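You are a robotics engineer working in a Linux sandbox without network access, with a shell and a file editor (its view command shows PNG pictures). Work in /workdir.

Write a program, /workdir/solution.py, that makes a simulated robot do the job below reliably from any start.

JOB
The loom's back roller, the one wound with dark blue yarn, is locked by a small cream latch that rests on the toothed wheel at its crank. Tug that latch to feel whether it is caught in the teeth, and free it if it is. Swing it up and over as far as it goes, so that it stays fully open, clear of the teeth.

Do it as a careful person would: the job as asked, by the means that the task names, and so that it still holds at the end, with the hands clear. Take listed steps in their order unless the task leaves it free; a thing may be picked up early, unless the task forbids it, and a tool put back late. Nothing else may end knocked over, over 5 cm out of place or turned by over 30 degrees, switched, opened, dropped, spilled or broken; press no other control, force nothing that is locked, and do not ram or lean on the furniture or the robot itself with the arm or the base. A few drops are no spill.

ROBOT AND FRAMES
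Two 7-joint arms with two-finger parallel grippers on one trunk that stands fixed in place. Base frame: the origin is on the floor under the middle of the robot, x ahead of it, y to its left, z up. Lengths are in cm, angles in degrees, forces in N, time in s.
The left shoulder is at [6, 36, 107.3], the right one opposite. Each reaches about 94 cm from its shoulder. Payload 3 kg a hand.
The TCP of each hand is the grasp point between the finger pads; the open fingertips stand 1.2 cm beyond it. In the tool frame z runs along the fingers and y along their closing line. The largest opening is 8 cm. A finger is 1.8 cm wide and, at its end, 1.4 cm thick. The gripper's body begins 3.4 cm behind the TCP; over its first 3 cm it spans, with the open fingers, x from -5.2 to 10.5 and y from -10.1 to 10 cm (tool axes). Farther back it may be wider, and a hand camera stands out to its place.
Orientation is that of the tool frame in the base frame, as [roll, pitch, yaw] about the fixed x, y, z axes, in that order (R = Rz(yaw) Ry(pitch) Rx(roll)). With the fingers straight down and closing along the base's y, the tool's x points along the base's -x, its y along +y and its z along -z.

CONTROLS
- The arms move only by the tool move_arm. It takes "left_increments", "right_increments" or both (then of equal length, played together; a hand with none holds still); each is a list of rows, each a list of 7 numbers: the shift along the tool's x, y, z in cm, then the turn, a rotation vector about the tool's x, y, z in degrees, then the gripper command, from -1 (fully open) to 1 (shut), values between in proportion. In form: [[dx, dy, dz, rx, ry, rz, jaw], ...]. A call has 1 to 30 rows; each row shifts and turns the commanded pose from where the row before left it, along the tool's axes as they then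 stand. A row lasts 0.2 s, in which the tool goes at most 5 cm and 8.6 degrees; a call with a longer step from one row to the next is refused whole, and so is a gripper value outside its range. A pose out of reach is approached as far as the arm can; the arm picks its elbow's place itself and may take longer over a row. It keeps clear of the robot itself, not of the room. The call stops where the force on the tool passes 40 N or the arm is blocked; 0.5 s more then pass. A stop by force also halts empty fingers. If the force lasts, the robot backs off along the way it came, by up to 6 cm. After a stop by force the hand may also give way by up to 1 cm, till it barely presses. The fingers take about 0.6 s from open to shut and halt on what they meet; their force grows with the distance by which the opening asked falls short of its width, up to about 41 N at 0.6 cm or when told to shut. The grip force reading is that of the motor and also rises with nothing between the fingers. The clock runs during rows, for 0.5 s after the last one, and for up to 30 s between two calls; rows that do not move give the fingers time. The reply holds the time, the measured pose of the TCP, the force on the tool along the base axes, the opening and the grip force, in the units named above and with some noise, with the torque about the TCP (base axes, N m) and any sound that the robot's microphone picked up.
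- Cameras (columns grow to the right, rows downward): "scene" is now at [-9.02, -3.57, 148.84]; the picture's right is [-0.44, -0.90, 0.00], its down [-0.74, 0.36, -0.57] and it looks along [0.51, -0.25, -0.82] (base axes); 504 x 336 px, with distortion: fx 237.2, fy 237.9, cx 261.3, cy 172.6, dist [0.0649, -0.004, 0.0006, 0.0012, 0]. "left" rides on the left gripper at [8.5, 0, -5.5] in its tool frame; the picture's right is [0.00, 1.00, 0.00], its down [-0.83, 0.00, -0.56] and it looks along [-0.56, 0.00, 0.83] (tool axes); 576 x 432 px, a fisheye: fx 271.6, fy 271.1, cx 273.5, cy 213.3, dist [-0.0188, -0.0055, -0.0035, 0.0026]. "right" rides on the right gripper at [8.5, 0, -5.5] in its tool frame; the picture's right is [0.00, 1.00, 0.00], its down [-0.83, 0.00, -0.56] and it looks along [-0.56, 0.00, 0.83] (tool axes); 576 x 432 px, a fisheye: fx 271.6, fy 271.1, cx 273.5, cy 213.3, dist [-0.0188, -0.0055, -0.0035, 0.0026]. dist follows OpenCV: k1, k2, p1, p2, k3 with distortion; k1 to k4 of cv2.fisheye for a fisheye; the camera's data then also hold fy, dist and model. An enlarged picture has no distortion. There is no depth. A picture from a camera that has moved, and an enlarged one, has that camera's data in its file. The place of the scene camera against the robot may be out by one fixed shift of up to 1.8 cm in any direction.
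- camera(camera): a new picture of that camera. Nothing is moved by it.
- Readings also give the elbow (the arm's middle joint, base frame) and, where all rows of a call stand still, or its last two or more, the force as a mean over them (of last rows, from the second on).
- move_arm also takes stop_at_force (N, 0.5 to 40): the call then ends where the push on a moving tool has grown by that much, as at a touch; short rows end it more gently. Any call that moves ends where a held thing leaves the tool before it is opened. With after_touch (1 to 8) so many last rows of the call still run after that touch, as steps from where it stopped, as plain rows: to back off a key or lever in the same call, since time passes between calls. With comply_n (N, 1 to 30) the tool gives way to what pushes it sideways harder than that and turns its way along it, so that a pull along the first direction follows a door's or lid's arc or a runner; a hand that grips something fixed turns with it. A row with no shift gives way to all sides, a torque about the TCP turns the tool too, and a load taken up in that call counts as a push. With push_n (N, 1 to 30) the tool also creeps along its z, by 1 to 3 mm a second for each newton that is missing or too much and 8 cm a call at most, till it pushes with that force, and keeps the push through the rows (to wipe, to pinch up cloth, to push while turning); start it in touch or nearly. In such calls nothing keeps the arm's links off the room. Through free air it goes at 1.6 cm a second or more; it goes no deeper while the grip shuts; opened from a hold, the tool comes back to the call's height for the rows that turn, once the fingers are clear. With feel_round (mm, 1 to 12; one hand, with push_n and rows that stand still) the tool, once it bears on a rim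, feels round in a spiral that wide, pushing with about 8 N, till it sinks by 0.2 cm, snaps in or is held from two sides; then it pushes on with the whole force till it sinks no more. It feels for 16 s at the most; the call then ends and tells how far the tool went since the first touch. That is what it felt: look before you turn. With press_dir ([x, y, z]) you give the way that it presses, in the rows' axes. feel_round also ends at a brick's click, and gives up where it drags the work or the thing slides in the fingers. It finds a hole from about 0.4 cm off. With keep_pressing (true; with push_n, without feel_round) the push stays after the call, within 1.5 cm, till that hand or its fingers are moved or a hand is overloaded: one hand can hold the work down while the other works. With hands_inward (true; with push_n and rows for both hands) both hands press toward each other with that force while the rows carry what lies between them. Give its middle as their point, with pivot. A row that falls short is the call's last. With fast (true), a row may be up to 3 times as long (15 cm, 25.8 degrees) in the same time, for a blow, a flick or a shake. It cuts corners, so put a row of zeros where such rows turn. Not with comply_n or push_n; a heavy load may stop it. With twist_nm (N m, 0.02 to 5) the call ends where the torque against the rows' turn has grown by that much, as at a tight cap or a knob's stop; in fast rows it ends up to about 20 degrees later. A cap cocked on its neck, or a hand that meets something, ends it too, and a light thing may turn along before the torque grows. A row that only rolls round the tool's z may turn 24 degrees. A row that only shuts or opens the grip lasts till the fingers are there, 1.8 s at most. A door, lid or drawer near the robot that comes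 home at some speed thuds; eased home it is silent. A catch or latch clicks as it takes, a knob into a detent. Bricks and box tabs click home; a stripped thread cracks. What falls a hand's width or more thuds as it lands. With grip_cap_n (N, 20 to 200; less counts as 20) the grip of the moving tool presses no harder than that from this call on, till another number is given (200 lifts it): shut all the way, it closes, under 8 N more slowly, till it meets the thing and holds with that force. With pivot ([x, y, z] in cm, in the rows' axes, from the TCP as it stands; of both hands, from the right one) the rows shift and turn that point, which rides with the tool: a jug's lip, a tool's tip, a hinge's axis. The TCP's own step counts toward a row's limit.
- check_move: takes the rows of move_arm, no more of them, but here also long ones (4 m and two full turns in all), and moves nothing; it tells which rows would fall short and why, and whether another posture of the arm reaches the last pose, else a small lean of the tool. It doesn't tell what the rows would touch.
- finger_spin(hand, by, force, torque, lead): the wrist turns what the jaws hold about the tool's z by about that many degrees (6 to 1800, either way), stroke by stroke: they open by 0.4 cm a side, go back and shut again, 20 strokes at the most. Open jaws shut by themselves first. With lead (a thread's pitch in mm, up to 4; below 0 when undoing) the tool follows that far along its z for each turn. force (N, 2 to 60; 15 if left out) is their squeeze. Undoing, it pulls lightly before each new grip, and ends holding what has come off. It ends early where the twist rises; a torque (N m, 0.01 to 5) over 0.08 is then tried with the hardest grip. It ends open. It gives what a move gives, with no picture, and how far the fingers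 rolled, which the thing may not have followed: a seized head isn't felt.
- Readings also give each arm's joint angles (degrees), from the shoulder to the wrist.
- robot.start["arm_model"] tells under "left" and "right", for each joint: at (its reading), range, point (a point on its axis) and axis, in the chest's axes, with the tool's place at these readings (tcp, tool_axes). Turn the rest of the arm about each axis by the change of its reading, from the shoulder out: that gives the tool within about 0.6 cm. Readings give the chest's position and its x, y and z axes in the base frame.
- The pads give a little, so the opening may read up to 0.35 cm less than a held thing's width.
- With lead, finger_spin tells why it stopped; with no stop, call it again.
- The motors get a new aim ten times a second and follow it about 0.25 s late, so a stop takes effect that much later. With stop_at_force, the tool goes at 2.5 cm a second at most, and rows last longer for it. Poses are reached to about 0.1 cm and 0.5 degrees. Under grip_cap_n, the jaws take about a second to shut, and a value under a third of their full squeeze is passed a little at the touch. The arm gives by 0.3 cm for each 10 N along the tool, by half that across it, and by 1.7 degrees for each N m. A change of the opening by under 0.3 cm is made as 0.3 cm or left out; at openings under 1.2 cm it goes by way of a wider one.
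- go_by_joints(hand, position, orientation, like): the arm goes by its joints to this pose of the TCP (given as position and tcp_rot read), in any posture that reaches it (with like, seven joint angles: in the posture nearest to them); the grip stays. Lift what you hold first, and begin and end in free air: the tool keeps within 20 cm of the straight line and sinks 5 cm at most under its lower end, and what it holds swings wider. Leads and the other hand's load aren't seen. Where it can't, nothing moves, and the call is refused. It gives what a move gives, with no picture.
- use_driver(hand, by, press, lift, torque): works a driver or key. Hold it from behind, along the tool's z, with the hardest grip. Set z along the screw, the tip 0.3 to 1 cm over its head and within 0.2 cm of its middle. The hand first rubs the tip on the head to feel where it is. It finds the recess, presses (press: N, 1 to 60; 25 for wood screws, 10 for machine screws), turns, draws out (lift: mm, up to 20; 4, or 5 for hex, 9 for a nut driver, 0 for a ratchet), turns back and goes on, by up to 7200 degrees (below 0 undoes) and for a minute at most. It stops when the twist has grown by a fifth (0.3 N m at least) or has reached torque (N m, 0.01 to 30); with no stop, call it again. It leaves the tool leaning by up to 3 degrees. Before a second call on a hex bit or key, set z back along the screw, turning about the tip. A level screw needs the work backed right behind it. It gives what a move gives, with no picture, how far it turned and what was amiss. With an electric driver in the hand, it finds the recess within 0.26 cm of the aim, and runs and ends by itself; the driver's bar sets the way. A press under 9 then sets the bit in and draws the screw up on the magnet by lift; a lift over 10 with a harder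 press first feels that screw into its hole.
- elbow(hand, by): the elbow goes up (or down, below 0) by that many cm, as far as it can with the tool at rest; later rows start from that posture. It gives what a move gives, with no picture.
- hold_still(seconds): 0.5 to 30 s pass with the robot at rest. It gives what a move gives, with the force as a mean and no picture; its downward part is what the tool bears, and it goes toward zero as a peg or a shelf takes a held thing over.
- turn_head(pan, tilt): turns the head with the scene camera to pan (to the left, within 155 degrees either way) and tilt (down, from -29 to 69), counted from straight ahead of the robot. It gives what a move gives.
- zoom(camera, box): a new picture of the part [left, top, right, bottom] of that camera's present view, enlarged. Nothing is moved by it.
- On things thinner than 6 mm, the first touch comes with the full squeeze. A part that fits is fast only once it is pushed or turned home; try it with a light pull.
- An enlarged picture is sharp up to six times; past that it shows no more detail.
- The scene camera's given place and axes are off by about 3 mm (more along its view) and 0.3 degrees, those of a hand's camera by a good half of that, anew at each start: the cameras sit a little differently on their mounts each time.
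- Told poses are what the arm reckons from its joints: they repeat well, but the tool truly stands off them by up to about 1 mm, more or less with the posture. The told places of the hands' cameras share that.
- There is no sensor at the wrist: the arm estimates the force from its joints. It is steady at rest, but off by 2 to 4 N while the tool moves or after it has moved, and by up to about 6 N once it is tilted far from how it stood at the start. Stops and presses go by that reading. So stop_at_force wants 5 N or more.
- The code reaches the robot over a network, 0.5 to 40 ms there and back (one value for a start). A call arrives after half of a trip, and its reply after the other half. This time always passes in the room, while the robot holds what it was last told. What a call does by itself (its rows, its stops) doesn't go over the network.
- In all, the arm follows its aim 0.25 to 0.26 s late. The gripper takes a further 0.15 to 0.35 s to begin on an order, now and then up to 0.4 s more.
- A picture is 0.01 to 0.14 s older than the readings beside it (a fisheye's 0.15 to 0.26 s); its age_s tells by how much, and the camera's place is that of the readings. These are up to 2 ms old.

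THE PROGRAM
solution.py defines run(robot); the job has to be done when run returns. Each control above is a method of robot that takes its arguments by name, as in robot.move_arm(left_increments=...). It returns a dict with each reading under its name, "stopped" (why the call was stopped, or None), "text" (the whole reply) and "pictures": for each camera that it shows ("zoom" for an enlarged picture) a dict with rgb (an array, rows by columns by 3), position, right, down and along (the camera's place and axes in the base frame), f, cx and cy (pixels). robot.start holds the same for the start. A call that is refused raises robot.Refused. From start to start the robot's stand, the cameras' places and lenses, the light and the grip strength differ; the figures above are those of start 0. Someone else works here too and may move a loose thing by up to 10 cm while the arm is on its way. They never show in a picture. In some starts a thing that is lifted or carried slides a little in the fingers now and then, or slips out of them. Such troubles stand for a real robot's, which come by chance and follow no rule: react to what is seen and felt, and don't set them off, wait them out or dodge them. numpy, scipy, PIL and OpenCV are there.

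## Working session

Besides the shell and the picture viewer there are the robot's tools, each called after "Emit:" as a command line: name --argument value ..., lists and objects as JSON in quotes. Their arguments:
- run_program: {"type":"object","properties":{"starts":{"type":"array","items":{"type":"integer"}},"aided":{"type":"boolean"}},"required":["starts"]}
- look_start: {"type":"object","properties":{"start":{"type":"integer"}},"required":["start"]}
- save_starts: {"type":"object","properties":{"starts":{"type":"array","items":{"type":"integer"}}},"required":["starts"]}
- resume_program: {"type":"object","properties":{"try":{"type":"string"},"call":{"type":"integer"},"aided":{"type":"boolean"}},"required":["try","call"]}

Start 0 reads:
clock: 0.0
left_position: [57.62, 19.08, 98.5]
left_tcp_rot: [180.0, 0.0, -180.0]
left_force: [0.0, 0.0, 0.0]
left_wrist_torque: [0.0, 0.0, 0.0]
left_grip_width: 7.99
left_grasp_force: 0.0
left_joint angles: [11.7, 5.2, 6.6, 125.6, -0.8, 49.2, 18.7]
left_elbow: [16.62, 32.9, 138.02]
right_position: [51.6, -25.87, 96.28]
right_tcp_rot: [-180.0, 0.0, -180.0]
right_force: [0.0, 0.0, 0.0]
right_wrist_torque: [0.0, 0.0, 0.0]
right_grip_width: 7.99
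right_grasp_force: 0.1
right_joint angles: [7.6, -4.6, 5.0, 141.6, 0.6, 43.0, 12.1]
right_elbow: [11.51, -34.48, 139.5]
chest position: [-0.01, 0.01, 107.3]
chest axes: [[1.0, 0.0, 0.0], [0.0, 1.0, 0.0], [0.0, 0.0, 1.0]]
head pan, tilt: [-25.8, 55.3]
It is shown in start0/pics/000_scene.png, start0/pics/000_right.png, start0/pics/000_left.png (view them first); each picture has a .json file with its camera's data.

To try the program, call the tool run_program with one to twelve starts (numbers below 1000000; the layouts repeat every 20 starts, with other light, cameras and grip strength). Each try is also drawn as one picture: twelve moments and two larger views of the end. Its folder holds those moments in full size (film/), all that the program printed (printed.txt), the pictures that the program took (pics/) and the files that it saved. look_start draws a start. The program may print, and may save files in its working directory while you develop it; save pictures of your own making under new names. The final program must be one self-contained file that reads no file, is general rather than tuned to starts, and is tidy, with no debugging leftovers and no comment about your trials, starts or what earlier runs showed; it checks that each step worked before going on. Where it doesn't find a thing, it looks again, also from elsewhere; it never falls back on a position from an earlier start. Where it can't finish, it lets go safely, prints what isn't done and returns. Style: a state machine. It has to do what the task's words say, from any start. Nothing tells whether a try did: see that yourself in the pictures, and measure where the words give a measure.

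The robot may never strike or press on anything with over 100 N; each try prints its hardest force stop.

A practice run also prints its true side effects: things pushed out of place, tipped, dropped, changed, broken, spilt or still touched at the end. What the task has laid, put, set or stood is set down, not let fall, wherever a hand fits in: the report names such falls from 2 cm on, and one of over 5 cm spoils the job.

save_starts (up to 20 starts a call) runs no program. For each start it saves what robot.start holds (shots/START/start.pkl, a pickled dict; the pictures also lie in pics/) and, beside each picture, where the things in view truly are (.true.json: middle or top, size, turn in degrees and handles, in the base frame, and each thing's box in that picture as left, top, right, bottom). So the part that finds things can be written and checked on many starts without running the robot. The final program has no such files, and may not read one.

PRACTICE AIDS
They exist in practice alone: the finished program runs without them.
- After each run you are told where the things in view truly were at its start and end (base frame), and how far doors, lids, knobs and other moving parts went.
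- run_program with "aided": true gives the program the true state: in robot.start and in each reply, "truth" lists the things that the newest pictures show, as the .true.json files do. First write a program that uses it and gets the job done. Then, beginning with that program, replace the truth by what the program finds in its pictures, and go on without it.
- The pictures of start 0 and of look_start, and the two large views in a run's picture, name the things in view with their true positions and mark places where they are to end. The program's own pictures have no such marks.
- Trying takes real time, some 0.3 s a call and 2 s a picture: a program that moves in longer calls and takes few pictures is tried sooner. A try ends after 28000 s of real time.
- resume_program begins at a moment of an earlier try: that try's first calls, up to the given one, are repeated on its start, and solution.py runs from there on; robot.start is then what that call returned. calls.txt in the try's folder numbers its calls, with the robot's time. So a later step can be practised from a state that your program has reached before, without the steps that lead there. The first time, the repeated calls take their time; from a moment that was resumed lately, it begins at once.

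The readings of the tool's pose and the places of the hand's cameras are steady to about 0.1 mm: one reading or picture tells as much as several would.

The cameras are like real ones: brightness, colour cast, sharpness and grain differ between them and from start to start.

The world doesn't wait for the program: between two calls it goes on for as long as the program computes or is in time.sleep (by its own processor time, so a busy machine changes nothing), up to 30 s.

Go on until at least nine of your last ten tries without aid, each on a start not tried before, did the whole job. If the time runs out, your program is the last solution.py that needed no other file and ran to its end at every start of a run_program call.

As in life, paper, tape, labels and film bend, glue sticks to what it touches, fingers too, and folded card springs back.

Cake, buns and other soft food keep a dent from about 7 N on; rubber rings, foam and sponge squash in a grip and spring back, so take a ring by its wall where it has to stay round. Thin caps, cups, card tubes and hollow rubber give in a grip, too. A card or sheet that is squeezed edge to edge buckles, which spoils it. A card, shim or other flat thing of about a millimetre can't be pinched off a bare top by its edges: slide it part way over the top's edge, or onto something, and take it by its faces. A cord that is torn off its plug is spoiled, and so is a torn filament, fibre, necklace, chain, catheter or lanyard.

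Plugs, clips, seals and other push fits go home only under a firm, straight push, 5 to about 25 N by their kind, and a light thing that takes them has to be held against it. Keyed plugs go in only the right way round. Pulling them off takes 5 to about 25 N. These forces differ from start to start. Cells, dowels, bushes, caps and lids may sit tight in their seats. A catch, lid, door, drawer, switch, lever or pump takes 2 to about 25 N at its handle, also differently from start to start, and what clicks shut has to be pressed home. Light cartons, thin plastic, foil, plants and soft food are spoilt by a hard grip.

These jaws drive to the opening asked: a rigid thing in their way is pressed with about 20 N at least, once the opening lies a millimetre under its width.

View /workdir/start0/pics/000_scene.png

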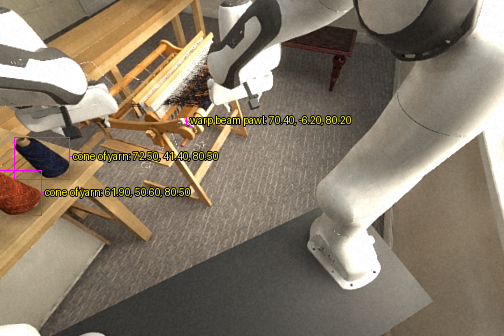

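View /workdir/start0/pics/000_right.png

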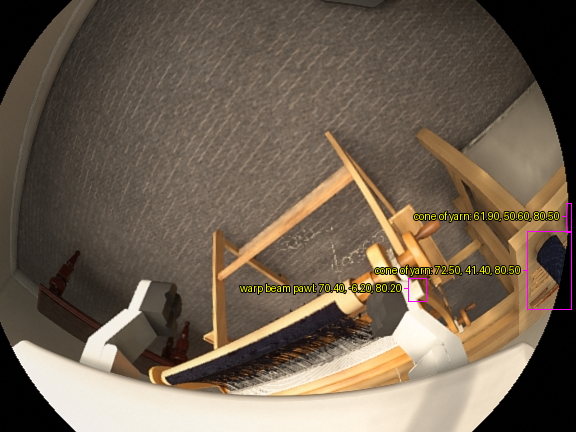

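View /workdir/start0/pics/000_left.png

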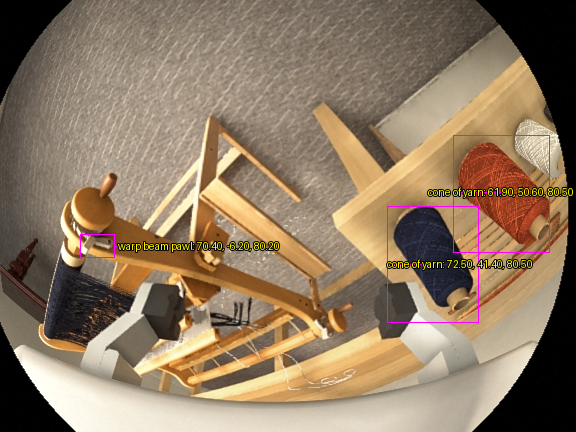

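```bash
cd /workdir; ls -laR . | head -50; cat start0/pics/*.json; nproc; python3 -V; pip list 2>/dev/null
```

```text
.:
total 16
drwxr-xr-x  4 agent agent 4096 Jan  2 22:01 .
drwxr-xr-x 22 root  root  4096 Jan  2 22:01 ..
drwxr-xr-x  2 agent agent 4096 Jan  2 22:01 pics
drwxr-xr-x  3 agent agent 4096 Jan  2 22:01 start0

./pics:
total 8
drwxr-xr-x 2 agent agent 4096 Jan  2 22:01 .
drwxr-xr-x 4 agent agent 4096 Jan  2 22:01 ..

./start0:
total 12
drwxr-xr-x 3 agent agent 4096 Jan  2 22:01 .
drwxr-xr-x 4 agent agent 4096 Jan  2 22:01 ..
drwxr-xr-x 2 agent agent 4096 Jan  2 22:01 pics

./start0/pics:
total 1080
drwxr-xr-x 2 agent agent   4096 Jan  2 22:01 .
drwxr-xr-x 3 agent agent   4096 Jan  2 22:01 ..
-rw-r--r-- 1 agent agent    269 Jan  1  1970 000_left.json
-rw-r--r-- 1 agent agent 411827 Jan  1  1970 000_left.png
-rw-r--r-- 1 agent agent    270 Jan  1  1970 000_right.json
-rw-r--r-- 1 agent agent 364674 Jan  1  1970 000_right.png
-rw-r--r-- 1 agent agent    274 Jan  1  1970 000_scene.json
-rw-r--r-- 1 agent agent 299732 Jan  1  1970 000_scene.png
{"position": [49.12, 19.03, 104.04], "right": [0.0004, 1.0, 0.0015], "down": [0.825, -0.0012, 0.5652], "along": [0.5652, 0.0011, -0.825], "f": 271.6, "cx": 273.5, "cy": 213.3, "fy": 271.1, "dist": [-0.0188, -0.0055, -0.0035, 0.0026], "model": "fisheye", "age_s": 0.157}{"position": [43.22, -25.8, 101.93], "right": [-0.0001, 1.0, 0.0009], "down": [0.825, -0.0004, 0.5651], "along": [0.5651, 0.0008, -0.825], "f": 271.6, "cx": 273.5, "cy": 213.3, "fy": 271.1, "dist": [-0.0188, -0.0055, -0.0035, 0.0026], "model": "fisheye", "age_s": 0.167}{"position": [-9.02, -3.57, 148.84], "right": [-0.4352, -0.9003, 0.0], "down": [-0.7403, 0.3579, -0.5691], "along": [0.5124, -0.2477, -0.8223], "f": 237.2, "cx": 261.3, "cy": 172.6, "fy": 237.9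, "dist": [0.0649, -0.004, 0.0006, 0.0012, 0], "model": "radial", "age_s": 0.124}2
Python 3.13.15
```

Emit:
save_starts --starts '[0,1,2,3,4,5,6,7,8,9,10,11,12,13,14,15,16,17,18,19]'

```text
shots/0: start.pkl, pics/000_scene.true.json, pics/000_right.true.json, pics/000_left.true.json
shots/1: start.pkl, pics/000_scene.true.json, pics/000_right.true.json, pics/000_left.true.json
shots/2: start.pkl, pics/000_scene.true.json, pics/000_right.true.json, pics/000_left.true.json
shots/3: start.pkl, pics/000_scene.true.json, pics/000_right.true.json, pics/000_left.true.json
shots/4: start.pkl, pics/000_scene.true.json, pics/000_right.true.json, pics/000_left.true.json
shots/5: start.pkl, pics/000_scene.true.json, pics/000_right.true.json, pics/000_left.true.json
shots/6: start.pkl, pics/000_scene.true.json, pics/000_right.true.json, pics/000_left.true.json
shots/7: start.pkl, pics/000_scene.true.json, pics/000_right.true.json, pics/000_left.true.json
shots/8: start.pkl, pics/000_scene.true.json, pics/000_right.true.json, pics/000_left.true.json
shots/9: start.pkl, pics/000_scene.true.json, pics/000_right.true.json, pics/000_left.true.json
shots/10: start.pkl, pics/000_scene.true.json, pics/000_right.true.json, pics/000_left.true.json
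shots/11: start.pkl, pics/000_scene.true.json, pics/000_right.true.json, pics/000_left.true.json
shots/12: start.pkl, pics/000_scene.true.json, pics/000_right.true.json, pics/000_left.true.json
shots/13: start.pkl, pics/000_scene.true.json, pics/000_right.true.json, pics/000_left.true.json
shots/14: start.pkl, pics/000_scene.true.json, pics/000_right.true.json, pics/000_left.true.json
shots/15: start.pkl, pics/000_scene.true.json, pics/000_right.true.json, pics/000_left.true.json
shots/16: start.pkl, pics/000_scene.true.json, pics/000_right.true.json, pics/000_left.true.json
shots/17: start.pkl, pics/000_scene.true.json, pics/000_right.true.json, pics/000_left.true.json
shots/18: start.pkl, pics/000_scene.true.json, pics/000_right.true.json, pics/000_left.true.json
shots/19: start.pkl, pics/000_scene.true.json, pics/000_right.true.json, pics/000_left.true.json
```

```bash
cd /workdir; cat shots/0/pics/*.true.json; echo; python3 -c "
import pickle,json
for s in range(20):
    d=pickle.load(open(f'shots/{s}/start.pkl','rb'))
    if s==0:
        for k,v in d.items():
            if k!='pictures': print(k,v)
    T={}
    for c in ['scene','left','right']:
        t=json.load(open(f'shots/{s}/pics/000_{c}.true.json'))
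        for x in (t if isinstance(t,list) else t['things']):
            if 'pawl' in x['name']: T[c]=x
    print(s,d['left_position'],d['right_position'],d['head pan, tilt'],list(T),list(T.values())[:1])
"; python3 -c "import cv2,scipy,numpy;print(cv2.__version__,scipy.__version__,numpy.__version__)"
```

```text
{"time_s": 0.0, "things": [{"name": "warp beam pawl", "centre": [70.4, -6.2, 80.2], "handles": [[69.8, -6.4, 81.5]], "moves": "turns", "axis": [-0.71, 0.71, 0.0], "pivot": [71.8, -5.1, 78.3], "now": -0.0, "shut_open": [0.0, 100.0], "box": [80, 234, 114, 257]}, {"name": "cone of yarn", "centre": [72.5, 41.4, 80.5], "size": [8.8, 8.5, 17.0], "yaw": -65.0, "tilt": 0, "foot_top_z": [72.0, 89.0], "box": [387, 206, 478, 322]}, {"name": "cone of yarn", "centre": [61.9, 50.6, 80.5], "size": [10.1, 9.8, 17.0], "yaw": -65.0, "tilt": 0, "foot_top_z": [72.0, 89.0], "box": [453, 135, 549, 252]}]}{"time_s": 0.0, "things": [{"name": "warp beam pawl", "centre": [70.4, -6.2, 80.2], "handles": [[69.8, -6.4, 81.5]], "moves": "turns", "axis": [-0.71, 0.71, 0.0], "pivot": [71.8, -5.1, 78.3], "now": -0.0, "shut_open": [0.0, 100.0], "box": [408, 278, 426, 301]}, {"name": "cone of yarn", "centre": [72.5, 41.4, 80.5], "size": [8.8, 8.5, 17.0], "yaw": -65.0, "tilt": 0, "foot_top_z": [72.0, 89.0], "box": [527, 231, 571, 309]}, {"name": "cone of yarn", "centre": [61.9, 50.6, 80.5], "size": [10.1, 9.8, 17.0], "yaw": -65.0, "tilt": 0, "foot_top_z": [72.0, 89.0], "box": [566, 203, 571, 232]}]}{"time_s": 0.0, "things": [{"name": "warp beam pawl", "centre": [70.4, -6.2, 80.2], "handles": [[69.8, -6.4, 81.5]], "moves": "turns", "axis": [-0.71, 0.71, 0.0], "pivot": [71.8, -5.1, 78.3], "now": -0.0, "shut_open": [0.0, 100.0], "box": [177, 117, 186, 125]}, {"name": "cone of yarn", "centre": [72.5,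 41.4, 80.5], "size": [8.8, 8.5, 17.0], "yaw": -65.0, "tilt": 0, "foot_top_z": [72.0, 89.0], "box": [14, 137, 69, 179]}, {"name": "cone of yarn", "centre": [61.9, 50.6, 80.5], "size": [10.1, 9.8, 17.0], "yaw": -65.0, "tilt": 0, "foot_top_z": [72.0, 89.0], "box": [-11, 170, 41, 215]}]}
stopped None
text clock: 0.0
left_position: [57.62, 19.08, 98.5]
left_tcp_rot: [180.0, 0.0, -180.0]
left_force: [0.0, 0.0, 0.0]
left_wrist_torque: [0.0, 0.0, 0.0]
left_grip_width: 7.99
left_grasp_force: 0.0
left_joint angles: [11.7, 5.2, 6.6, 125.6, -0.8, 49.2, 18.7]
left_elbow: [16.62, 32.9, 138.02]
right_position: [51.6, -25.87, 96.28]
right_tcp_rot: [-180.0, 0.0, -180.0]
right_force: [0.0, 0.0, 0.0]
right_wrist_torque: [0.0, 0.0, 0.0]
right_grip_width: 7.99
right_grasp_force: 0.1
right_joint angles: [7.6, -4.6, 5.0, 141.6, 0.6, 43.0, 12.1]
right_elbow: [11.51, -34.48, 139.5]
chest position: [-0.01, 0.01, 107.3]
chest axes: [[1.0, 0.0, 0.0], [0.0, 1.0, 0.0], [0.0, 0.0, 1.0]]
head pan, tilt: [-25.8, 55.3]
clock 0.0
left_position [57.62, 19.08, 98.5]
left_tcp_rot [180.0, 0.0, -180.0]
left_force [0.0, 0.0, 0.0]
left_wrist_torque [0.0, 0.0, 0.0]
left_grip_width 7.99
left_grasp_force 0.0
left_joint angles [11.7, 5.2, 6.6, 125.6, -0.8, 49.2, 18.7]
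left_elbow [16.62, 32.9, 138.02]
right_position [51.6, -25.87, 96.28]
right_tcp_rot [-180.0, 0.0, -180.0]
right_force [0.0, 0.0, 0.0]
right_wrist_torque [0.0, 0.0, 0.0]
right_grip_width 7.99
right_grasp_force 0.1
right_joint angles [7.6, -4.6, 5.0, 141.6, 0.6, 43.0, 12.1]
right_elbow [11.51, -34.48, 139.5]
chest position [-0.01, 0.01, 107.3]
chest axes [[1.0, 0.0, 0.0], [0.0, 1.0, 0.0], [0.0, 0.0, 1.0]]
head pan, tilt [-25.8, 55.3]
arm_model {'left': {'at': [11.66, 5.16, 6.57, 125.64, -0.81, 49.23, 18.7], 'range': [[-164.0, 164.0], [-99.0, 99.0], [-164.0, 164.0], [6.0, 174.0], [-164.0, 164.0], [-33.0, 179.0], [-209.0, 119.0]], 'point': [[6.0, 36.0, 0.0], [6.0, 36.0, 0.0], [8.78, 35.43, 31.47], [16.59, 32.85, 30.73], [49.27, 21.91, 11.91], [49.27, 21.91, 11.91], [57.61, 19.08, 1.21]], 'axis': [[0.0, 0.0, -1.0], [0.202, 0.9794, 0.0], [-0.0881, 0.0182, -0.9959], [0.3122, 0.95, -0.0103], [-0.7175, 0.2429, 0.6529], [0.321, 0.9471, 0.0004], [-0.0003, -0.0003, 1.0]], 'slides': [False, False, False, False, False, False, False], 'tcp': [57.62, 19.09, -8.79], 'tool_axes': [[-1.0, 0.0004, -0.0003], [0.0004, 1.0, 0.0003], [0.0003, 0.0003, -1.0]]}, 'right': {'at': [7.56, -4.57, 4.97, 141.58, 0.56, 42.98, 12.08], 'range': [[-164.0, 164.0], [-99.0, 99.0], [-164.0, 164.0], [6.0, 174.0], [-164.0, 164.0], [-33.0, 179.0], [-209.0, 119.0]], 'point': [[6.0, -36.0, 0.0], [6.0, -36.0, 0.0], [3.5, -36.33, 31.5], [11.53, -34.54, 32.15], [43.01, -27.71, 9.68], [43.01, -27.71, 9.68], [51.61, -25.87, -1.02]], 'axis': [[0.0, 0.0, 1.0], [-0.1316, 0.9913, 0.0], [-0.0791, -0.0105, 0.9968], [-0.2167, 0.9762, -0.0069], [0.6666, 0.1428, -0.7316], [-0.2097, 0.9778, -0.0002], [-0.0001, -0.0002, -1.0]], 'slides': [False, False, False, False, False, False, False], 'tcp': [51.61, -25.87, -11.02], 'tool_axes':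 [[-1.0, -0.0004, 0.0001], [-0.0004, 1.0, -0.0002], [-0.0001, -0.0002, -1.0]]}}
0 [57.62, 19.08, 98.5] [51.6, -25.87, 96.28] [-25.8, 55.3] ['scene', 'left', 'right'] [{'name': 'warp beam pawl', 'centre': [70.4, -6.2, 80.2], 'handles': [[69.8, -6.4, 81.5]], 'moves': 'turns', 'axis': [-0.71, 0.71, 0.0], 'pivot': [71.8, -5.1, 78.3], 'now': -0.0, 'shut_open': [0.0, 100.0], 'box': [177, 117, 186, 125]}]
1 [54.87, 22.18, 103.11] [63.02, -23.34, 100.28] [-5.6, 53.0] ['scene', 'left', 'right'] [{'name': 'warp beam pawl', 'centre': [63.3, 0.9, 80.2], 'handles': [[62.7, 0.7, 81.5]], 'moves': 'turns', 'axis': [-0.71, 0.71, 0.0], 'pivot': [64.7, 1.9, 78.3], 'now': -0.0, 'shut_open': [0.0, 100.0], 'box': [233, 127, 241, 135]}]
2 [63.54, 19.34, 101.94] [51.03, -25.89, 98.27] [-20.8, 39.2] ['scene', 'left', 'right'] [{'name': 'warp beam pawl', 'centre': [66.8, -2.6, 80.2], 'handles': [[66.3, -2.9, 81.5]], 'moves': 'turns', 'axis': [-0.71, 0.71, 0.0], 'pivot': [68.3, -1.6, 78.3], 'now': -0.0, 'shut_open': [0.0, 100.0], 'box': [196, 194, 204, 202]}]
3 [65.41, 19.23, 106.15] [52.97, -27.05, 105.58] [5.5, 33.3] ['scene', 'left', 'right'] [{'name': 'warp beam pawl', 'centre': [70.4, -6.2, 80.2], 'handles': [[69.8, -6.4, 81.5]], 'moves': 'turns', 'axis': [-0.71, 0.71, 0.0], 'pivot': [71.8, -5.1, 78.3], 'now': -0.0, 'shut_open': [0.0, 100.0], 'box': [284, 204, 290, 209]}]
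4 [55.36, 29.08, 103.82] [48.59, -23.69, 103.62] [-10.0, 33.9] ['scene', 'left', 'right'] [{'name': 'warp beam pawl', 'centre': [63.3, 0.9, 80.2], 'handles': [[62.7, 0.7, 81.5]], 'moves': 'turns', 'axis': [-0.71, 0.71, 0.0], 'pivot': [64.7, 1.9, 78.3], 'now': -0.0, 'shut_open': [0.0, 100.0], 'box': [229, 214, 234, 220]}]
5 [48.74, 21.25, 100.08] [52.06, -24.57, 99.35] [-11.4, 51.5] ['scene', 'left', 'right'] [{'name': 'warp beam pawl', 'centre': [66.8, -2.6, 80.2], 'handles': [[66.3, -2.9, 81.5]], 'moves': 'turns', 'axis': [-0.71, 0.71, 0.0], 'pivot': [68.3, -1.6, 78.3], 'now': -0.0, 'shut_open': [0.0, 100.0], 'box': [223, 134, 231, 142]}]
6 [59.89, 14.71, 105.44] [51.25, -26.19, 96.25] [-3.8, 36.0] ['scene', 'left', 'right'] [{'name': 'warp beam pawl', 'centre': [70.4, -6.2, 80.2], 'handles': [[69.8, -6.4, 81.5]], 'moves': 'turns', 'axis': [-0.71, 0.71, 0.0], 'pivot': [71.8, -5.1, 78.3], 'now': -0.0, 'shut_open': [0.0, 100.0], 'box': [259, 198, 267, 205]}]
7 [57.26, 28.19, 97.39] [61.03, -19.58, 97.83] [-17.5, 41.5] ['scene', 'left', 'right'] [{'name': 'warp beam pawl', 'centre': [63.3, 0.9, 80.2], 'handles': [[62.7, 0.7, 81.5]], 'moves': 'turns', 'axis': [-0.71, 0.71, 0.0], 'pivot': [64.7, 1.9, 78.3], 'now': -0.0, 'shut_open': [0.0, 100.0], 'box': [201, 187, 208, 194]}]
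8 [55.89, 26.84, 98.7] [52.49, -27.44, 104.92] [10.4, 52.4] ['scene', 'left', 'right'] [{'name': 'warp beam pawl', 'centre': [66.8, -2.6, 80.2], 'handles': [[66.3, -2.9, 81.5]], 'moves': 'turns', 'axis': [-0.71, 0.71, 0.0], 'pivot': [68.3, -1.6, 78.3], 'now': -0.0, 'shut_open': [0.0, 100.0], 'box': [295, 135, 301, 141]}]
9 [54.59, 22.84, 100.2] [59.42, -34.81, 100.25] [-6.5, 51.5] ['scene', 'left', 'right'] [{'name': 'warp beam pawl', 'centre': [70.4, -6.2, 80.2], 'handles': [[69.8, -6.4, 81.5]], 'moves': 'turns', 'axis': [-0.71, 0.71, 0.0], 'pivot': [71.8, -5.1, 78.3], 'now': -0.0, 'shut_open': [0.0, 100.0], 'box': [250, 134, 256, 141]}]
10 [50.34, 28.65, 96.64] [49.11, -17.57, 99.73] [-22.9, 50.4] ['scene', 'left', 'right'] [{'name': 'warp beam pawl', 'centre': [63.3, 0.9, 80.2], 'handles': [[62.7, 0.7, 81.5]], 'moves': 'turns', 'axis': [-0.71, 0.71, 0.0], 'pivot': [64.7, 1.9, 78.3], 'now': -0.0, 'shut_open': [0.0, 100.0], 'box': [184, 156, 191, 163]}]
11 [61.52, 17.96, 105.56] [63.48, -28.63, 95.35] [1.2, 43.8] ['scene', 'left', 'right'] [{'name': 'warp beam pawl', 'centre': [73.9, -2.6, 80.2], 'handles': [[73.4, -2.9, 81.5]], 'moves': 'turns', 'axis': [-0.71, 0.71, 0.0], 'pivot': [75.3, -1.6, 78.3], 'now': -0.0, 'shut_open': [0.0, 100.0], 'box': [265, 160, 272, 165]}]
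12 [64.69, 23.42, 102.26] [49.8, -18.19, 100.71] [-13.8, 37.9] ['scene', 'left', 'right'] [{'name': 'warp beam pawl', 'centre': [66.8, -2.6, 80.2], 'handles': [[66.3, -2.9, 81.5]], 'moves': 'turns', 'axis': [-0.71, 0.71, 0.0], 'pivot': [68.3, -1.6, 78.3], 'now': -0.0, 'shut_open': [0.0, 100.0], 'box': [219, 193, 226, 200]}]
13 [50.56, 23.73, 100.84] [55.17, -28.98, 100.86] [-24.2, 40.9] ['scene', 'left', 'right'] [{'name': 'warp beam pawl', 'centre': [66.8, -2.6, 80.2], 'handles': [[66.3, -2.9, 81.5]], 'moves': 'turns', 'axis': [-0.71, 0.71, 0.0], 'pivot': [68.3, -1.6, 78.3], 'now': -0.0, 'shut_open': [0.0, 100.0], 'box': [179, 190, 187, 198]}]
14 [55.14, 21.6, 95.53] [58.03, -24.73, 102.83] [-0.1, 57.0] ['scene', 'left', 'right'] [{'name': 'warp beam pawl', 'centre': [66.8, -2.6, 80.2], 'handles': [[66.3, -2.9, 81.5]], 'moves': 'turns', 'axis': [-0.71, 0.71, 0.0], 'pivot': [68.3, -1.6, 78.3], 'now': -0.0, 'shut_open': [0.0, 100.0], 'box': [263, 116, 269, 122]}]
15 [57.88, 26.22, 101.01] [56.7, -19.05, 105.15] [9.7, 37.4] ['scene', 'left', 'right'] [{'name': 'warp beam pawl', 'centre': [66.8, -2.6, 80.2], 'handles': [[66.3, -2.9, 81.5]], 'moves': 'turns', 'axis': [-0.71, 0.71, 0.0], 'pivot': [68.3, -1.6, 78.3], 'now': -0.0, 'shut_open': [0.0, 100.0], 'box': [293, 195, 300, 202]}]
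16 [65.0, 25.31, 103.31] [51.78, -24.74, 106.02] [-15.0, 42.6] ['scene', 'left', 'right'] [{'name': 'warp beam pawl', 'centre': [73.9, -2.6, 80.2], 'handles': [[73.4, -2.9, 81.5]], 'moves': 'turns', 'axis': [-0.71, 0.71, 0.0], 'pivot': [75.3, -1.6, 78.3], 'now': -0.0, 'shut_open': [0.0, 100.0], 'box': [216, 166, 223, 173]}]
17 [55.71, 18.28, 97.46] [50.95, -28.93, 98.7] [5.2, 53.4] ['scene', 'left', 'right'] [{'name': 'warp beam pawl', 'centre': [66.8, -2.6, 80.2], 'handles': [[66.3, -2.9, 81.5]], 'moves': 'turns', 'axis': [-0.71, 0.71, 0.0], 'pivot': [68.3, -1.6, 78.3], 'now': -0.0, 'shut_open': [0.0, 100.0], 'box': [280, 124, 287, 130]}]
18 [49.19, 23.85, 99.13] [58.21, -20.53, 102.37] [-18.3, 40.1] ['scene', 'left', 'right'] [{'name': 'warp beam pawl', 'centre': [66.8, -2.6, 80.2], 'handles': [[66.3, -2.9, 81.5]], 'moves': 'turns', 'axis': [-0.71, 0.71, 0.0], 'pivot': [68.3, -1.6, 78.3], 'now': -0.0, 'shut_open': [0.0, 100.0], 'box': [200, 190, 208, 198]}]
19 [57.17, 22.33, 101.1] [49.82, -20.66, 104.49] [-6.1, 45.5] ['scene', 'left', 'right'] [{'name': 'warp beam pawl', 'centre': [66.8, -2.6, 80.2], 'handles': [[66.3, -2.9, 81.5]], 'moves': 'turns', 'axis': [-0.71, 0.71, 0.0], 'pivot': [68.3, -1.6, 78.3], 'now': -0.0, 'shut_open': [0.0, 100.0], 'box': [247, 161, 253, 167]}]
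4.12.0 1.16.1 2.3.5
```

```bash
cd /workdir; mkdir -p w; python3 -c "
import pickle,cv2,numpy as np
for c in ['scene','left']:
  for part in range(2):
    ims=[]
    for s in range(part*10,part*10+9):
        d=pickle.load(open(f'shots/{s}/start.pkl','rb'))
        ims.append(d['pictures'][c]['rgb'][...,::-1])
    m=np.vstack([np.hstack(ims[i*3:i*3+3]) for i in range(3)])
    cv2.imwrite(f'w/m_{c}{part}.png',m)
p=d['pictures']['left'];print({k:v for k,v in p.items() if k!='rgb'})
"
```

```text
{'position': array([ 40.67,  23.75, 104.66]), 'right': array([ 1.5e-03,  1.0e+00, -5.0e-04]), 'down': array([ 0.8257, -0.0009,  0.5641]), 'along': array([ 0.5641, -0.0013, -0.8257]), 'f': 271.6, 'cx': 273.5, 'cy': 213.3, 'fy': 271.1, 'dist': array([-0.0188, -0.0055, -0.0035,  0.0026]), 'model': 'fisheye', 'age_s': 0.219}
```

View /workdir/w/m_scene0.png

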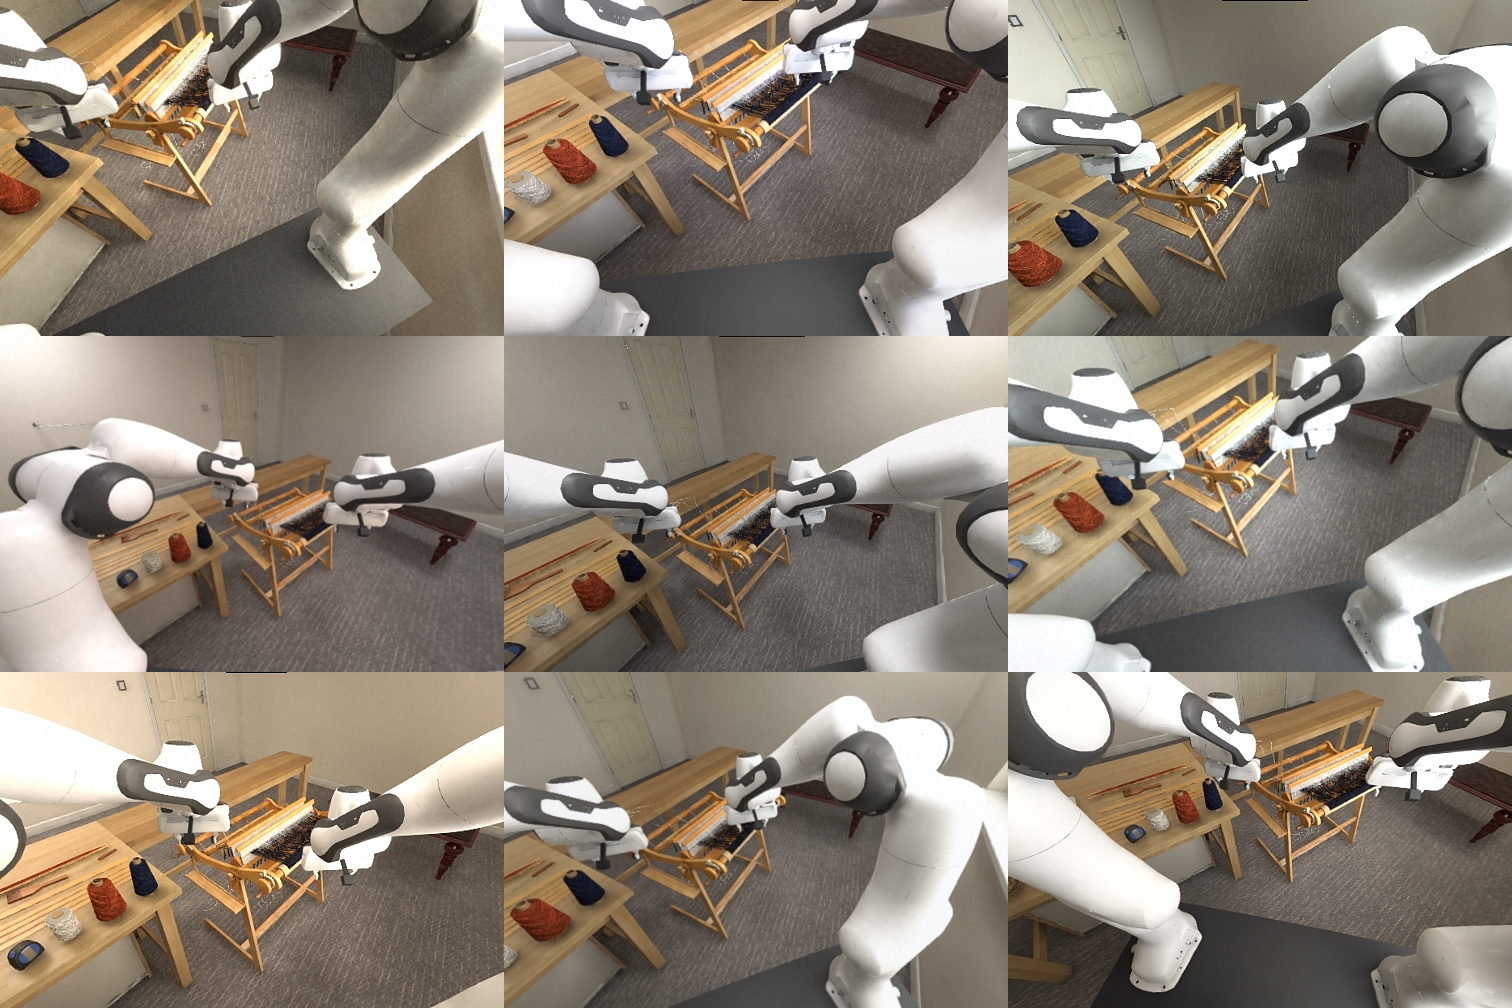

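View /workdir/w/m_left0.png

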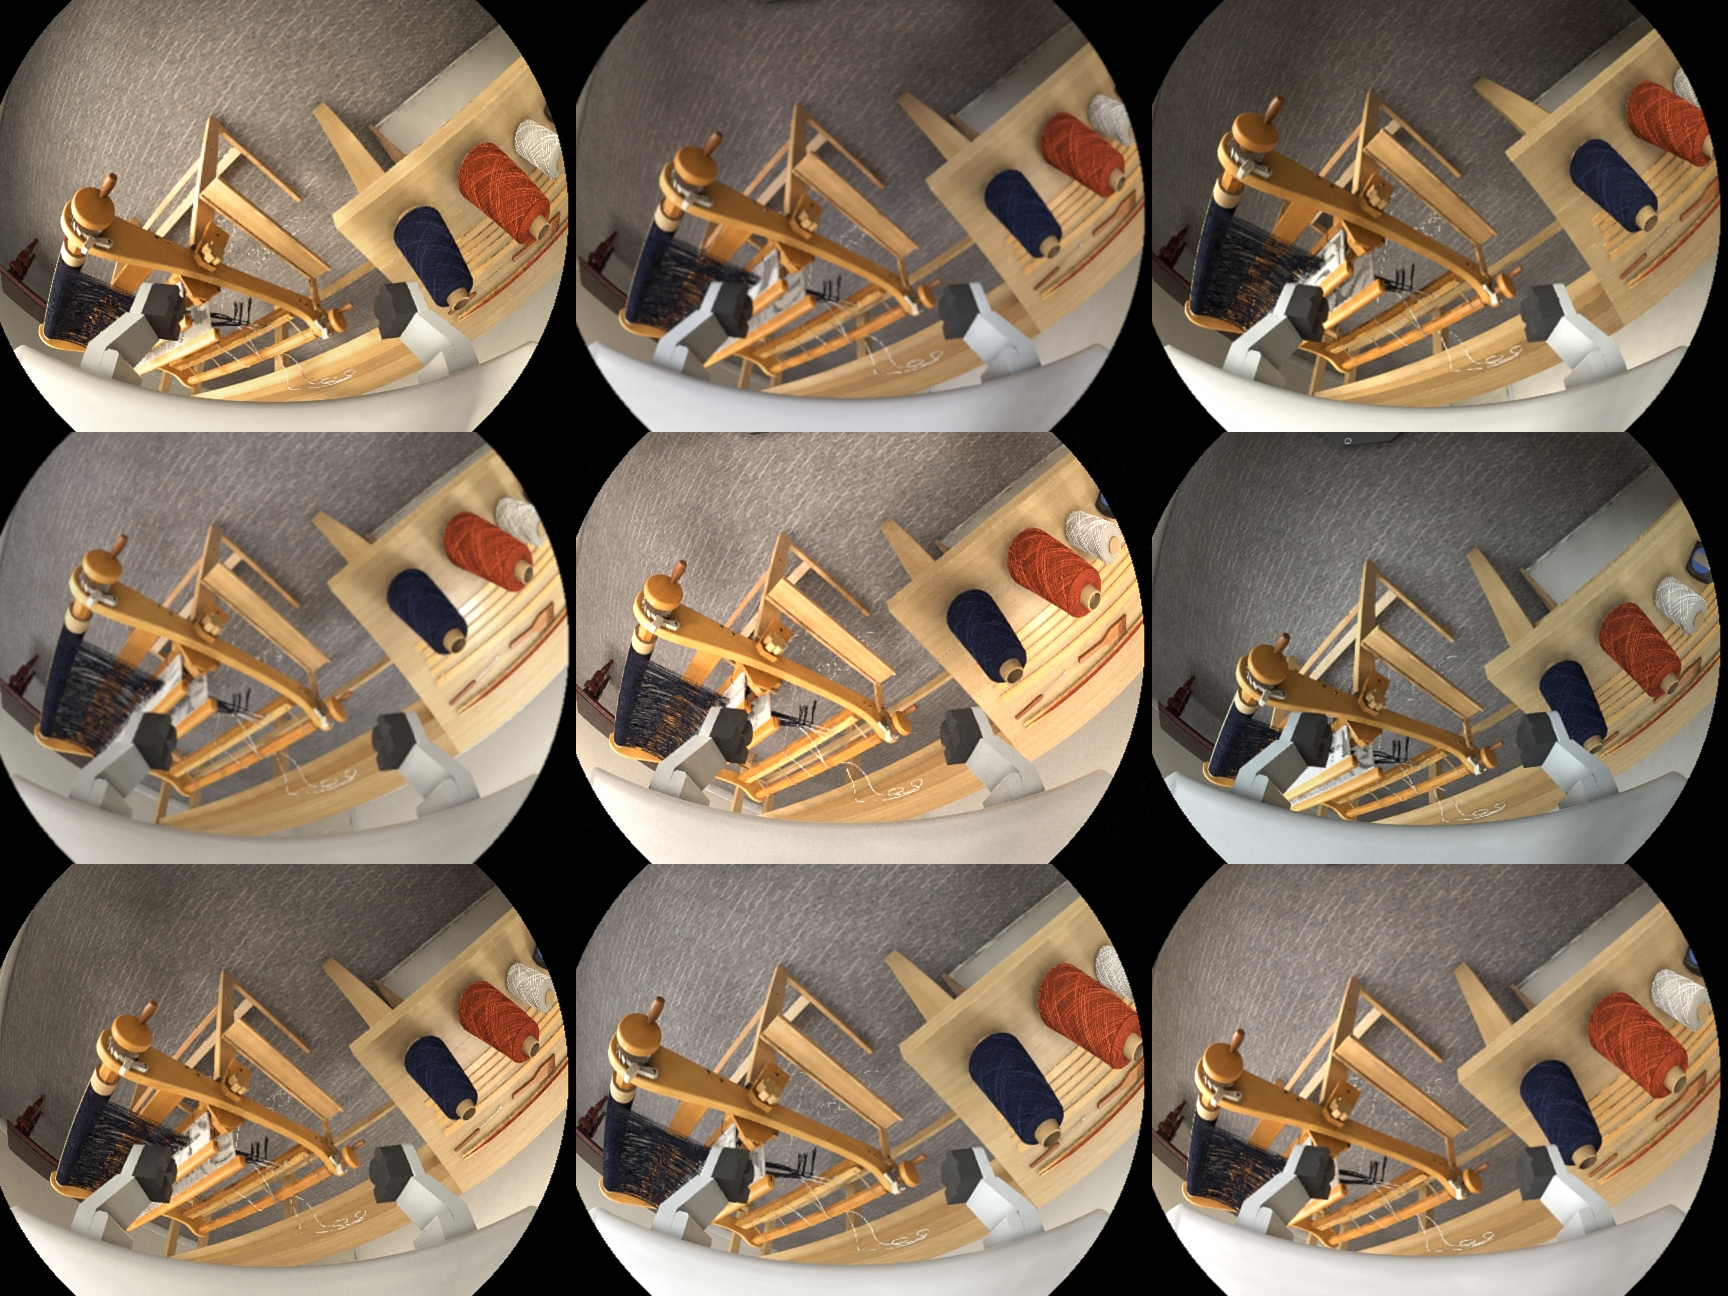

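```bash
cd /workdir; cat > w/lib.py <<'EOF'
import numpy as np, cv2, pickle, time
from scipy.spatial.transform import Rotation as Rot
def unit(v):
    v=np.asarray(v,float); return v/np.linalg.norm(v)
def pose(r,hand):
    return np.array(r[hand+'_position'],float), Rot.from_euler('xyz',r[hand+'_tcp_rot'],degrees=True).as_matrix()
def frame(z,y):
    z=unit(z); y=unit(np.asarray(y,float)-z*np.dot(y,z)); return np.column_stack([np.cross(y,z),y,z])
def rows_to(p0,R0,way,jaw,step=3.0,turn=7.0):
    rows=[]
    for p1,R1 in way:
        rv=Rot.from_matrix(R0.T@R1).as_rotvec()
        n=max(1,int(np.ceil(max(np.linalg.norm(p1-p0)/step,np.degrees(np.linalg.norm(rv))/turn))))
        R=R0
        for i in range(n):
            rows.append([*map(float,R.T@(p1-p0)/n),*map(float,np.degrees(rv)/n),float(jaw)])
            R=R@Rot.from_rotvec(rv/n).as_matrix()
        p0,R0=p1,R1
    return rows
class Bot:
    def __init__(s,robot):
        s.robot=robot; s.r=robot.start; s.n=0
    def go(s,hand,p,R,jaw=-1,step=3.0,turn=7.0,**kw):
        p0,R0=pose(s.r,hand)
        rows=rows_to(p0,R0,[(np.asarray(p,float),R)],jaw,step,turn)
        for i in range(0,len(rows),30):
            s.r=s.robot.move_arm(**{hand+'_increments':rows[i:i+30]},**kw)
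            if s.r['stopped']: print('STOP',s.r['stopped']); break
        p1,R1=pose(s.r,hand)
        print(hand,'at',p1,'err',np.round(np.linalg.norm(p1-p),2),np.round(np.degrees(Rot.from_matrix(R1.T@R).magnitude()),2),'F',s.r[hand+'_force'],'J',s.r[hand+'_joint angles'],'w',s.r[hand+'_grip_width'])
        return s.r
    def cam_pose(s,target,look,dist,right):
        look=unit(look); right=unit(np.asarray(right,float)-look*np.dot(right,look)); down=np.cross(look,right)
        C=np.column_stack([right,down,look]); T=np.column_stack([[0,1,0],[-0.825,0,-0.565],[-0.565,0,0.825]])
        R=Rot.from_matrix(C@T.T).as_matrix()
        return np.asarray(target)-look*dist-R@np.array([8.5,0,-5.5]),R
    def save(s,name,pic):
        pickle.dump(pic,open(name+'.pkl','wb')); cv2.imwrite(name+'.png',pic['rgb'][...,::-1])
def project(pic,P):
    P=np.atleast_2d(P)-pic['position']
    x,y,z=P@pic['right'],P@pic['down'],P@pic['along']
    fy=pic.get('fy',pic['f'])
    if pic.get('model')=='fisheye':
        r=np.hypot(x,y); t=np.arctan2(r,z); k=pic['dist']
        d=t*(1+k[0]*t**2+k[1]*t**4+k[2]*t**6+k[3]*t**8)/np.maximum(r,1e-9)
        return np.stack([pic['f']*x*d+pic['cx'],fy*y*d+pic['cy']],-1)
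    x,y=x/z,y/z
    if pic.get('model')=='radial':
        k1,k2,p1,p2,k3=pic['dist']; r2=x*x+y*y; g=1+k1*r2+k2*r2**2+k3*r2**3
        x,y=x*g+2*p1*x*y+p2*(r2+2*x*x),y*g+p1*(r2+2*y*y)+2*p2*x*y
    return np.stack([pic['f']*x+pic['cx'],fy*y+pic['cy']],-1)
EOF
cat > w/e1.py <<'EOF'
def run(robot):
    b=Bot(robot)
    t=[x for x in robot.start['truth'] if 'pawl' in x['name']][0]
    print(t)
    piv=np.array(t['pivot']); a=unit(t['axis']); Z=np.array([0,0,1.]); u=np.cross(Z,a)
    print(u)
    c=piv+2*u+1*Z
    def shot(name,hand):
        r=robot.camera(camera=hand); pic=r['pictures'][hand]; b.save(name,pic)
        px=project(pic,c)[0]; d=np.linalg.norm(c-pic['position']); h=pic['f']*7/d
        r=robot.zoom(camera=hand,box=[int(px[0]-h),int(px[1]-h*.75),int(px[0]+h),int(px[1]+h*.75)])
        z=r['pictures']['zoom']; b.save(name+'z',z); print({k:v for k,v in z.items() if k!='rgb'},z['rgb'].shape)
    p,R=pose(b.r,'right'); b.go('right',p+[-10,-15,8],R)
    # top-ish view, tool closing along axis
    for i,(look,dist,right) in enumerate([(-Z,24,a),(-Z-0.8*a,24,-u),(-Z*0.4-a,24,-u),(-Z*0.15-a,24,-u)]):
        p,R=b.cam_pose(c,look,dist,right)
        print(p,R[:,2])
        rows=rows_to(*pose(b.r,'left'),[(p,R)],-1,100,100)
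        print(robot.check_move(left_increments=rows)['text'])
    for i,(zz,yy,off) in enumerate([(-Z,-u,14*Z+6*a),(-Z,-u,8*Z+12*a),(-Z-0.6*a,-u,5*Z+12*a)]):
        b.go('left',c+off,frame(zz,yy))
        shot(f'v{i}','left')
EOF
cat w/lib.py w/e1.py > solution.py
```

```text
(no output)
```

Emit:
run_program --starts '[0]' --aided true

```text
start 0: the program ran to its end; ended at 7 s after 14 calls; force stops 0; side effects: none; picture: runs/002_start0/film.png
truly, at the start (base frame, cm): warp beam pawl middle [70.4, -6.2, 80.2], turned to -0.0 degrees (shut 0.0, open 100.0); cone of yarn middle [72.5, 41.4, 80.5], turned -65.0 degrees; cone of yarn middle [61.9, 50.6, 80.5], turned -65.0 degrees
truly, at the end (base frame, cm): warp beam pawl middle [70.4, -6.2, 80.2], turned to -0.0 degrees (shut 0.0, open 100.0); warp bundle middle [92.1, -1.4, 74.4]; warp bundle middle [93.8, -3.6, 74.0]; marker thread middle [89.4, -0.8, 62.5]; warp bundle middle [95.7, -5.5, 73.1]; warp bundle middle [95.6, -9.6, 71.4]; warp bundle middle [97.9, -11.7, 71.2]; cone of yarn middle [72.5, 41.4, 80.5], turned -65.0 degrees; warp bundle middle [99.9, -13.8, 71.3]
truly, parts that move: warp beam pawl turns from 0 (shut) to 100 (open) degrees: -0 at the start, -0 to -0 on the way, -0 at the end; warp beam crank turns from 0 (shut) to 360 (open) degrees: -0 at the start, -0 to -0 on the way, -0 at the end
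{'name': 'warp beam pawl', 'centre': [70.4, -6.2, 80.2], 'handles': [[69.8, -6.4, 81.5]], 'moves': 'turns', 'axis': [-0.71, 0.71, 0.0], 'pivot': [71.8, -5.1, 78.3], 'now': -0.0, 'shut_open': [0.0, 100.0]}
[-0.70710678 -0.70710678  0.        ]
right at [ 41.54 -40.9  104.22] err 0.09 0.17 F [1.0, -0.1, -0.6] J [-1.4, -32.3, -6.4, 154.4, -3.9, 57.8, -4.7] w 7.99
[73.14724554 -3.75275446 93.95929942] [-0.3995453  -0.3995453  -0.82506188]
left hand would fall short: row 1 (row 1: the arm is stretched; short by 1.8 cm and 3.0 degrees; no clear posture reaches the last pose from here; it does with the tool turned by [-18.0, -18.0, 17.0] degrees about the base axes)
[66.06672849 -2.19515562 93.18660683] [ 0.05245891 -0.05245891 -0.99724427]
every row is in reach
[61.78706502  2.08450785 88.37030056] [ 0.39329226 -0.39329226 -0.83104897]
every row is in reach
[60.54441484  3.32715804 85.33665324] [ 0.51768351 -0.51768351 -0.681181  ]
every row is in reach
left at [66.09 -2.26 93.32] err 0.06 0.22 F [0.5, 3.3, -0.3] J [21.1, 37.9, 14.6, 85.2, -10.7, 58.3, -6.6] w 7.99
{'position': array([59.97,  3.63, 98.85]), 'right': array([0.7072, 0.7071, 0.0058]), 'down': array([ 0.5821, -0.5867,  0.563 ]), 'along': array([ 0.4014, -0.3947, -0.8264]), 'f': 949.7, 'cx': 285.7, 'cy': 245.3, 'age_s': 0.161} (576, 576, 3)
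left at [61.93  1.94 87.36] err 0.07 0.41 F [0.4, 0.6, -0.7] J [18.4, 33.1, 14.2, 103.2, -11.1, 44.8, -6.6] w 7.99
{'position': array([55.82,  7.88, 92.82]), 'right': array([0.7053, 0.7089, 0.0058]), 'down': array([ 0.5817, -0.5834,  0.5669]), 'along': array([ 0.4052, -0.3964, -0.8238]), 'f': 846.8, 'cx': 291.8, 'cy': -83.9, 'age_s': 0.176} (576, 576, 3)
left at [61.9   2.   84.24] err 0.07 0.58 F [0.3, 0.2, 0.3] J [10.5, 34.9, 18.7, 122.3, -9.6, -4.4, -12.0] w 7.99
{'position': array([54.7 ,  9.09, 84.66]), 'right': array([ 0.7103,  0.7039, -0.0041]), 'down': array([ 0.3011, -0.2985,  0.9056]), 'along': array([ 0.6363, -0.6444, -0.424 ]), 'f': 841.3, 'cx': 284.1, 'cy': 101.0, 'age_s': 0.159} (576, 576, 3)
```

```bash
cd /workdir; ls runs/002_start0 runs/002_start0/*/; cat runs/002_start0/calls.txt; cd runs/002_start0; python3 -c "
import cv2,numpy as np
a=np.hstack([cv2.imread(f'v{i}.png') for i in range(3)]);b=np.hstack([cv2.imread(f'v{i}z.png') for i in range(3)])
cv2.imwrite('/workdir/w/a.png',np.vstack([a,b]))"
```

```text
runs/002_start0:
calls.txt
film
film.png
pics
printed.txt
solution.py
v0.pkl
v0.png
v0z.pkl
v0z.png
v1.pkl
v1.png
v1z.pkl
v1z.png
v2.pkl
v2.png
v2z.pkl
v2z.png

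runs/002_start0/film/:
00_0s.png
01_0s.png
02_0s.png
03_5s.png
04_5s.png
05_5s.png
06_5s.png
07_5s.png
08_5s.png
09_7s.png
10_7s.png
11_7s.png

runs/002_start0/pics/:
000_left.json
000_left.png
000_right.json
000_right.png
000_scene.json
000_scene.png
007_left.json
007_left.png
008_zoom.json
008_zoom.png
011_left.json
011_left.png
012_zoom.json
012_zoom.png
014_left.json
014_left.png
015_zoom.json
015_zoom.png
1 1.9 s move_arm
2 2.0 s check_move
3 2.0 s check_move
4 2.0 s check_move
5 2.0 s check_move
6 4.2 s move_arm
7 4.2 s camera
8 4.2 s zoom
9 5.4 s move_arm
10 5.4 s camera
11 5.4 s zoom
12 7.0 s move_arm
13 7.0 s camera
14 7.0 s zoom
```

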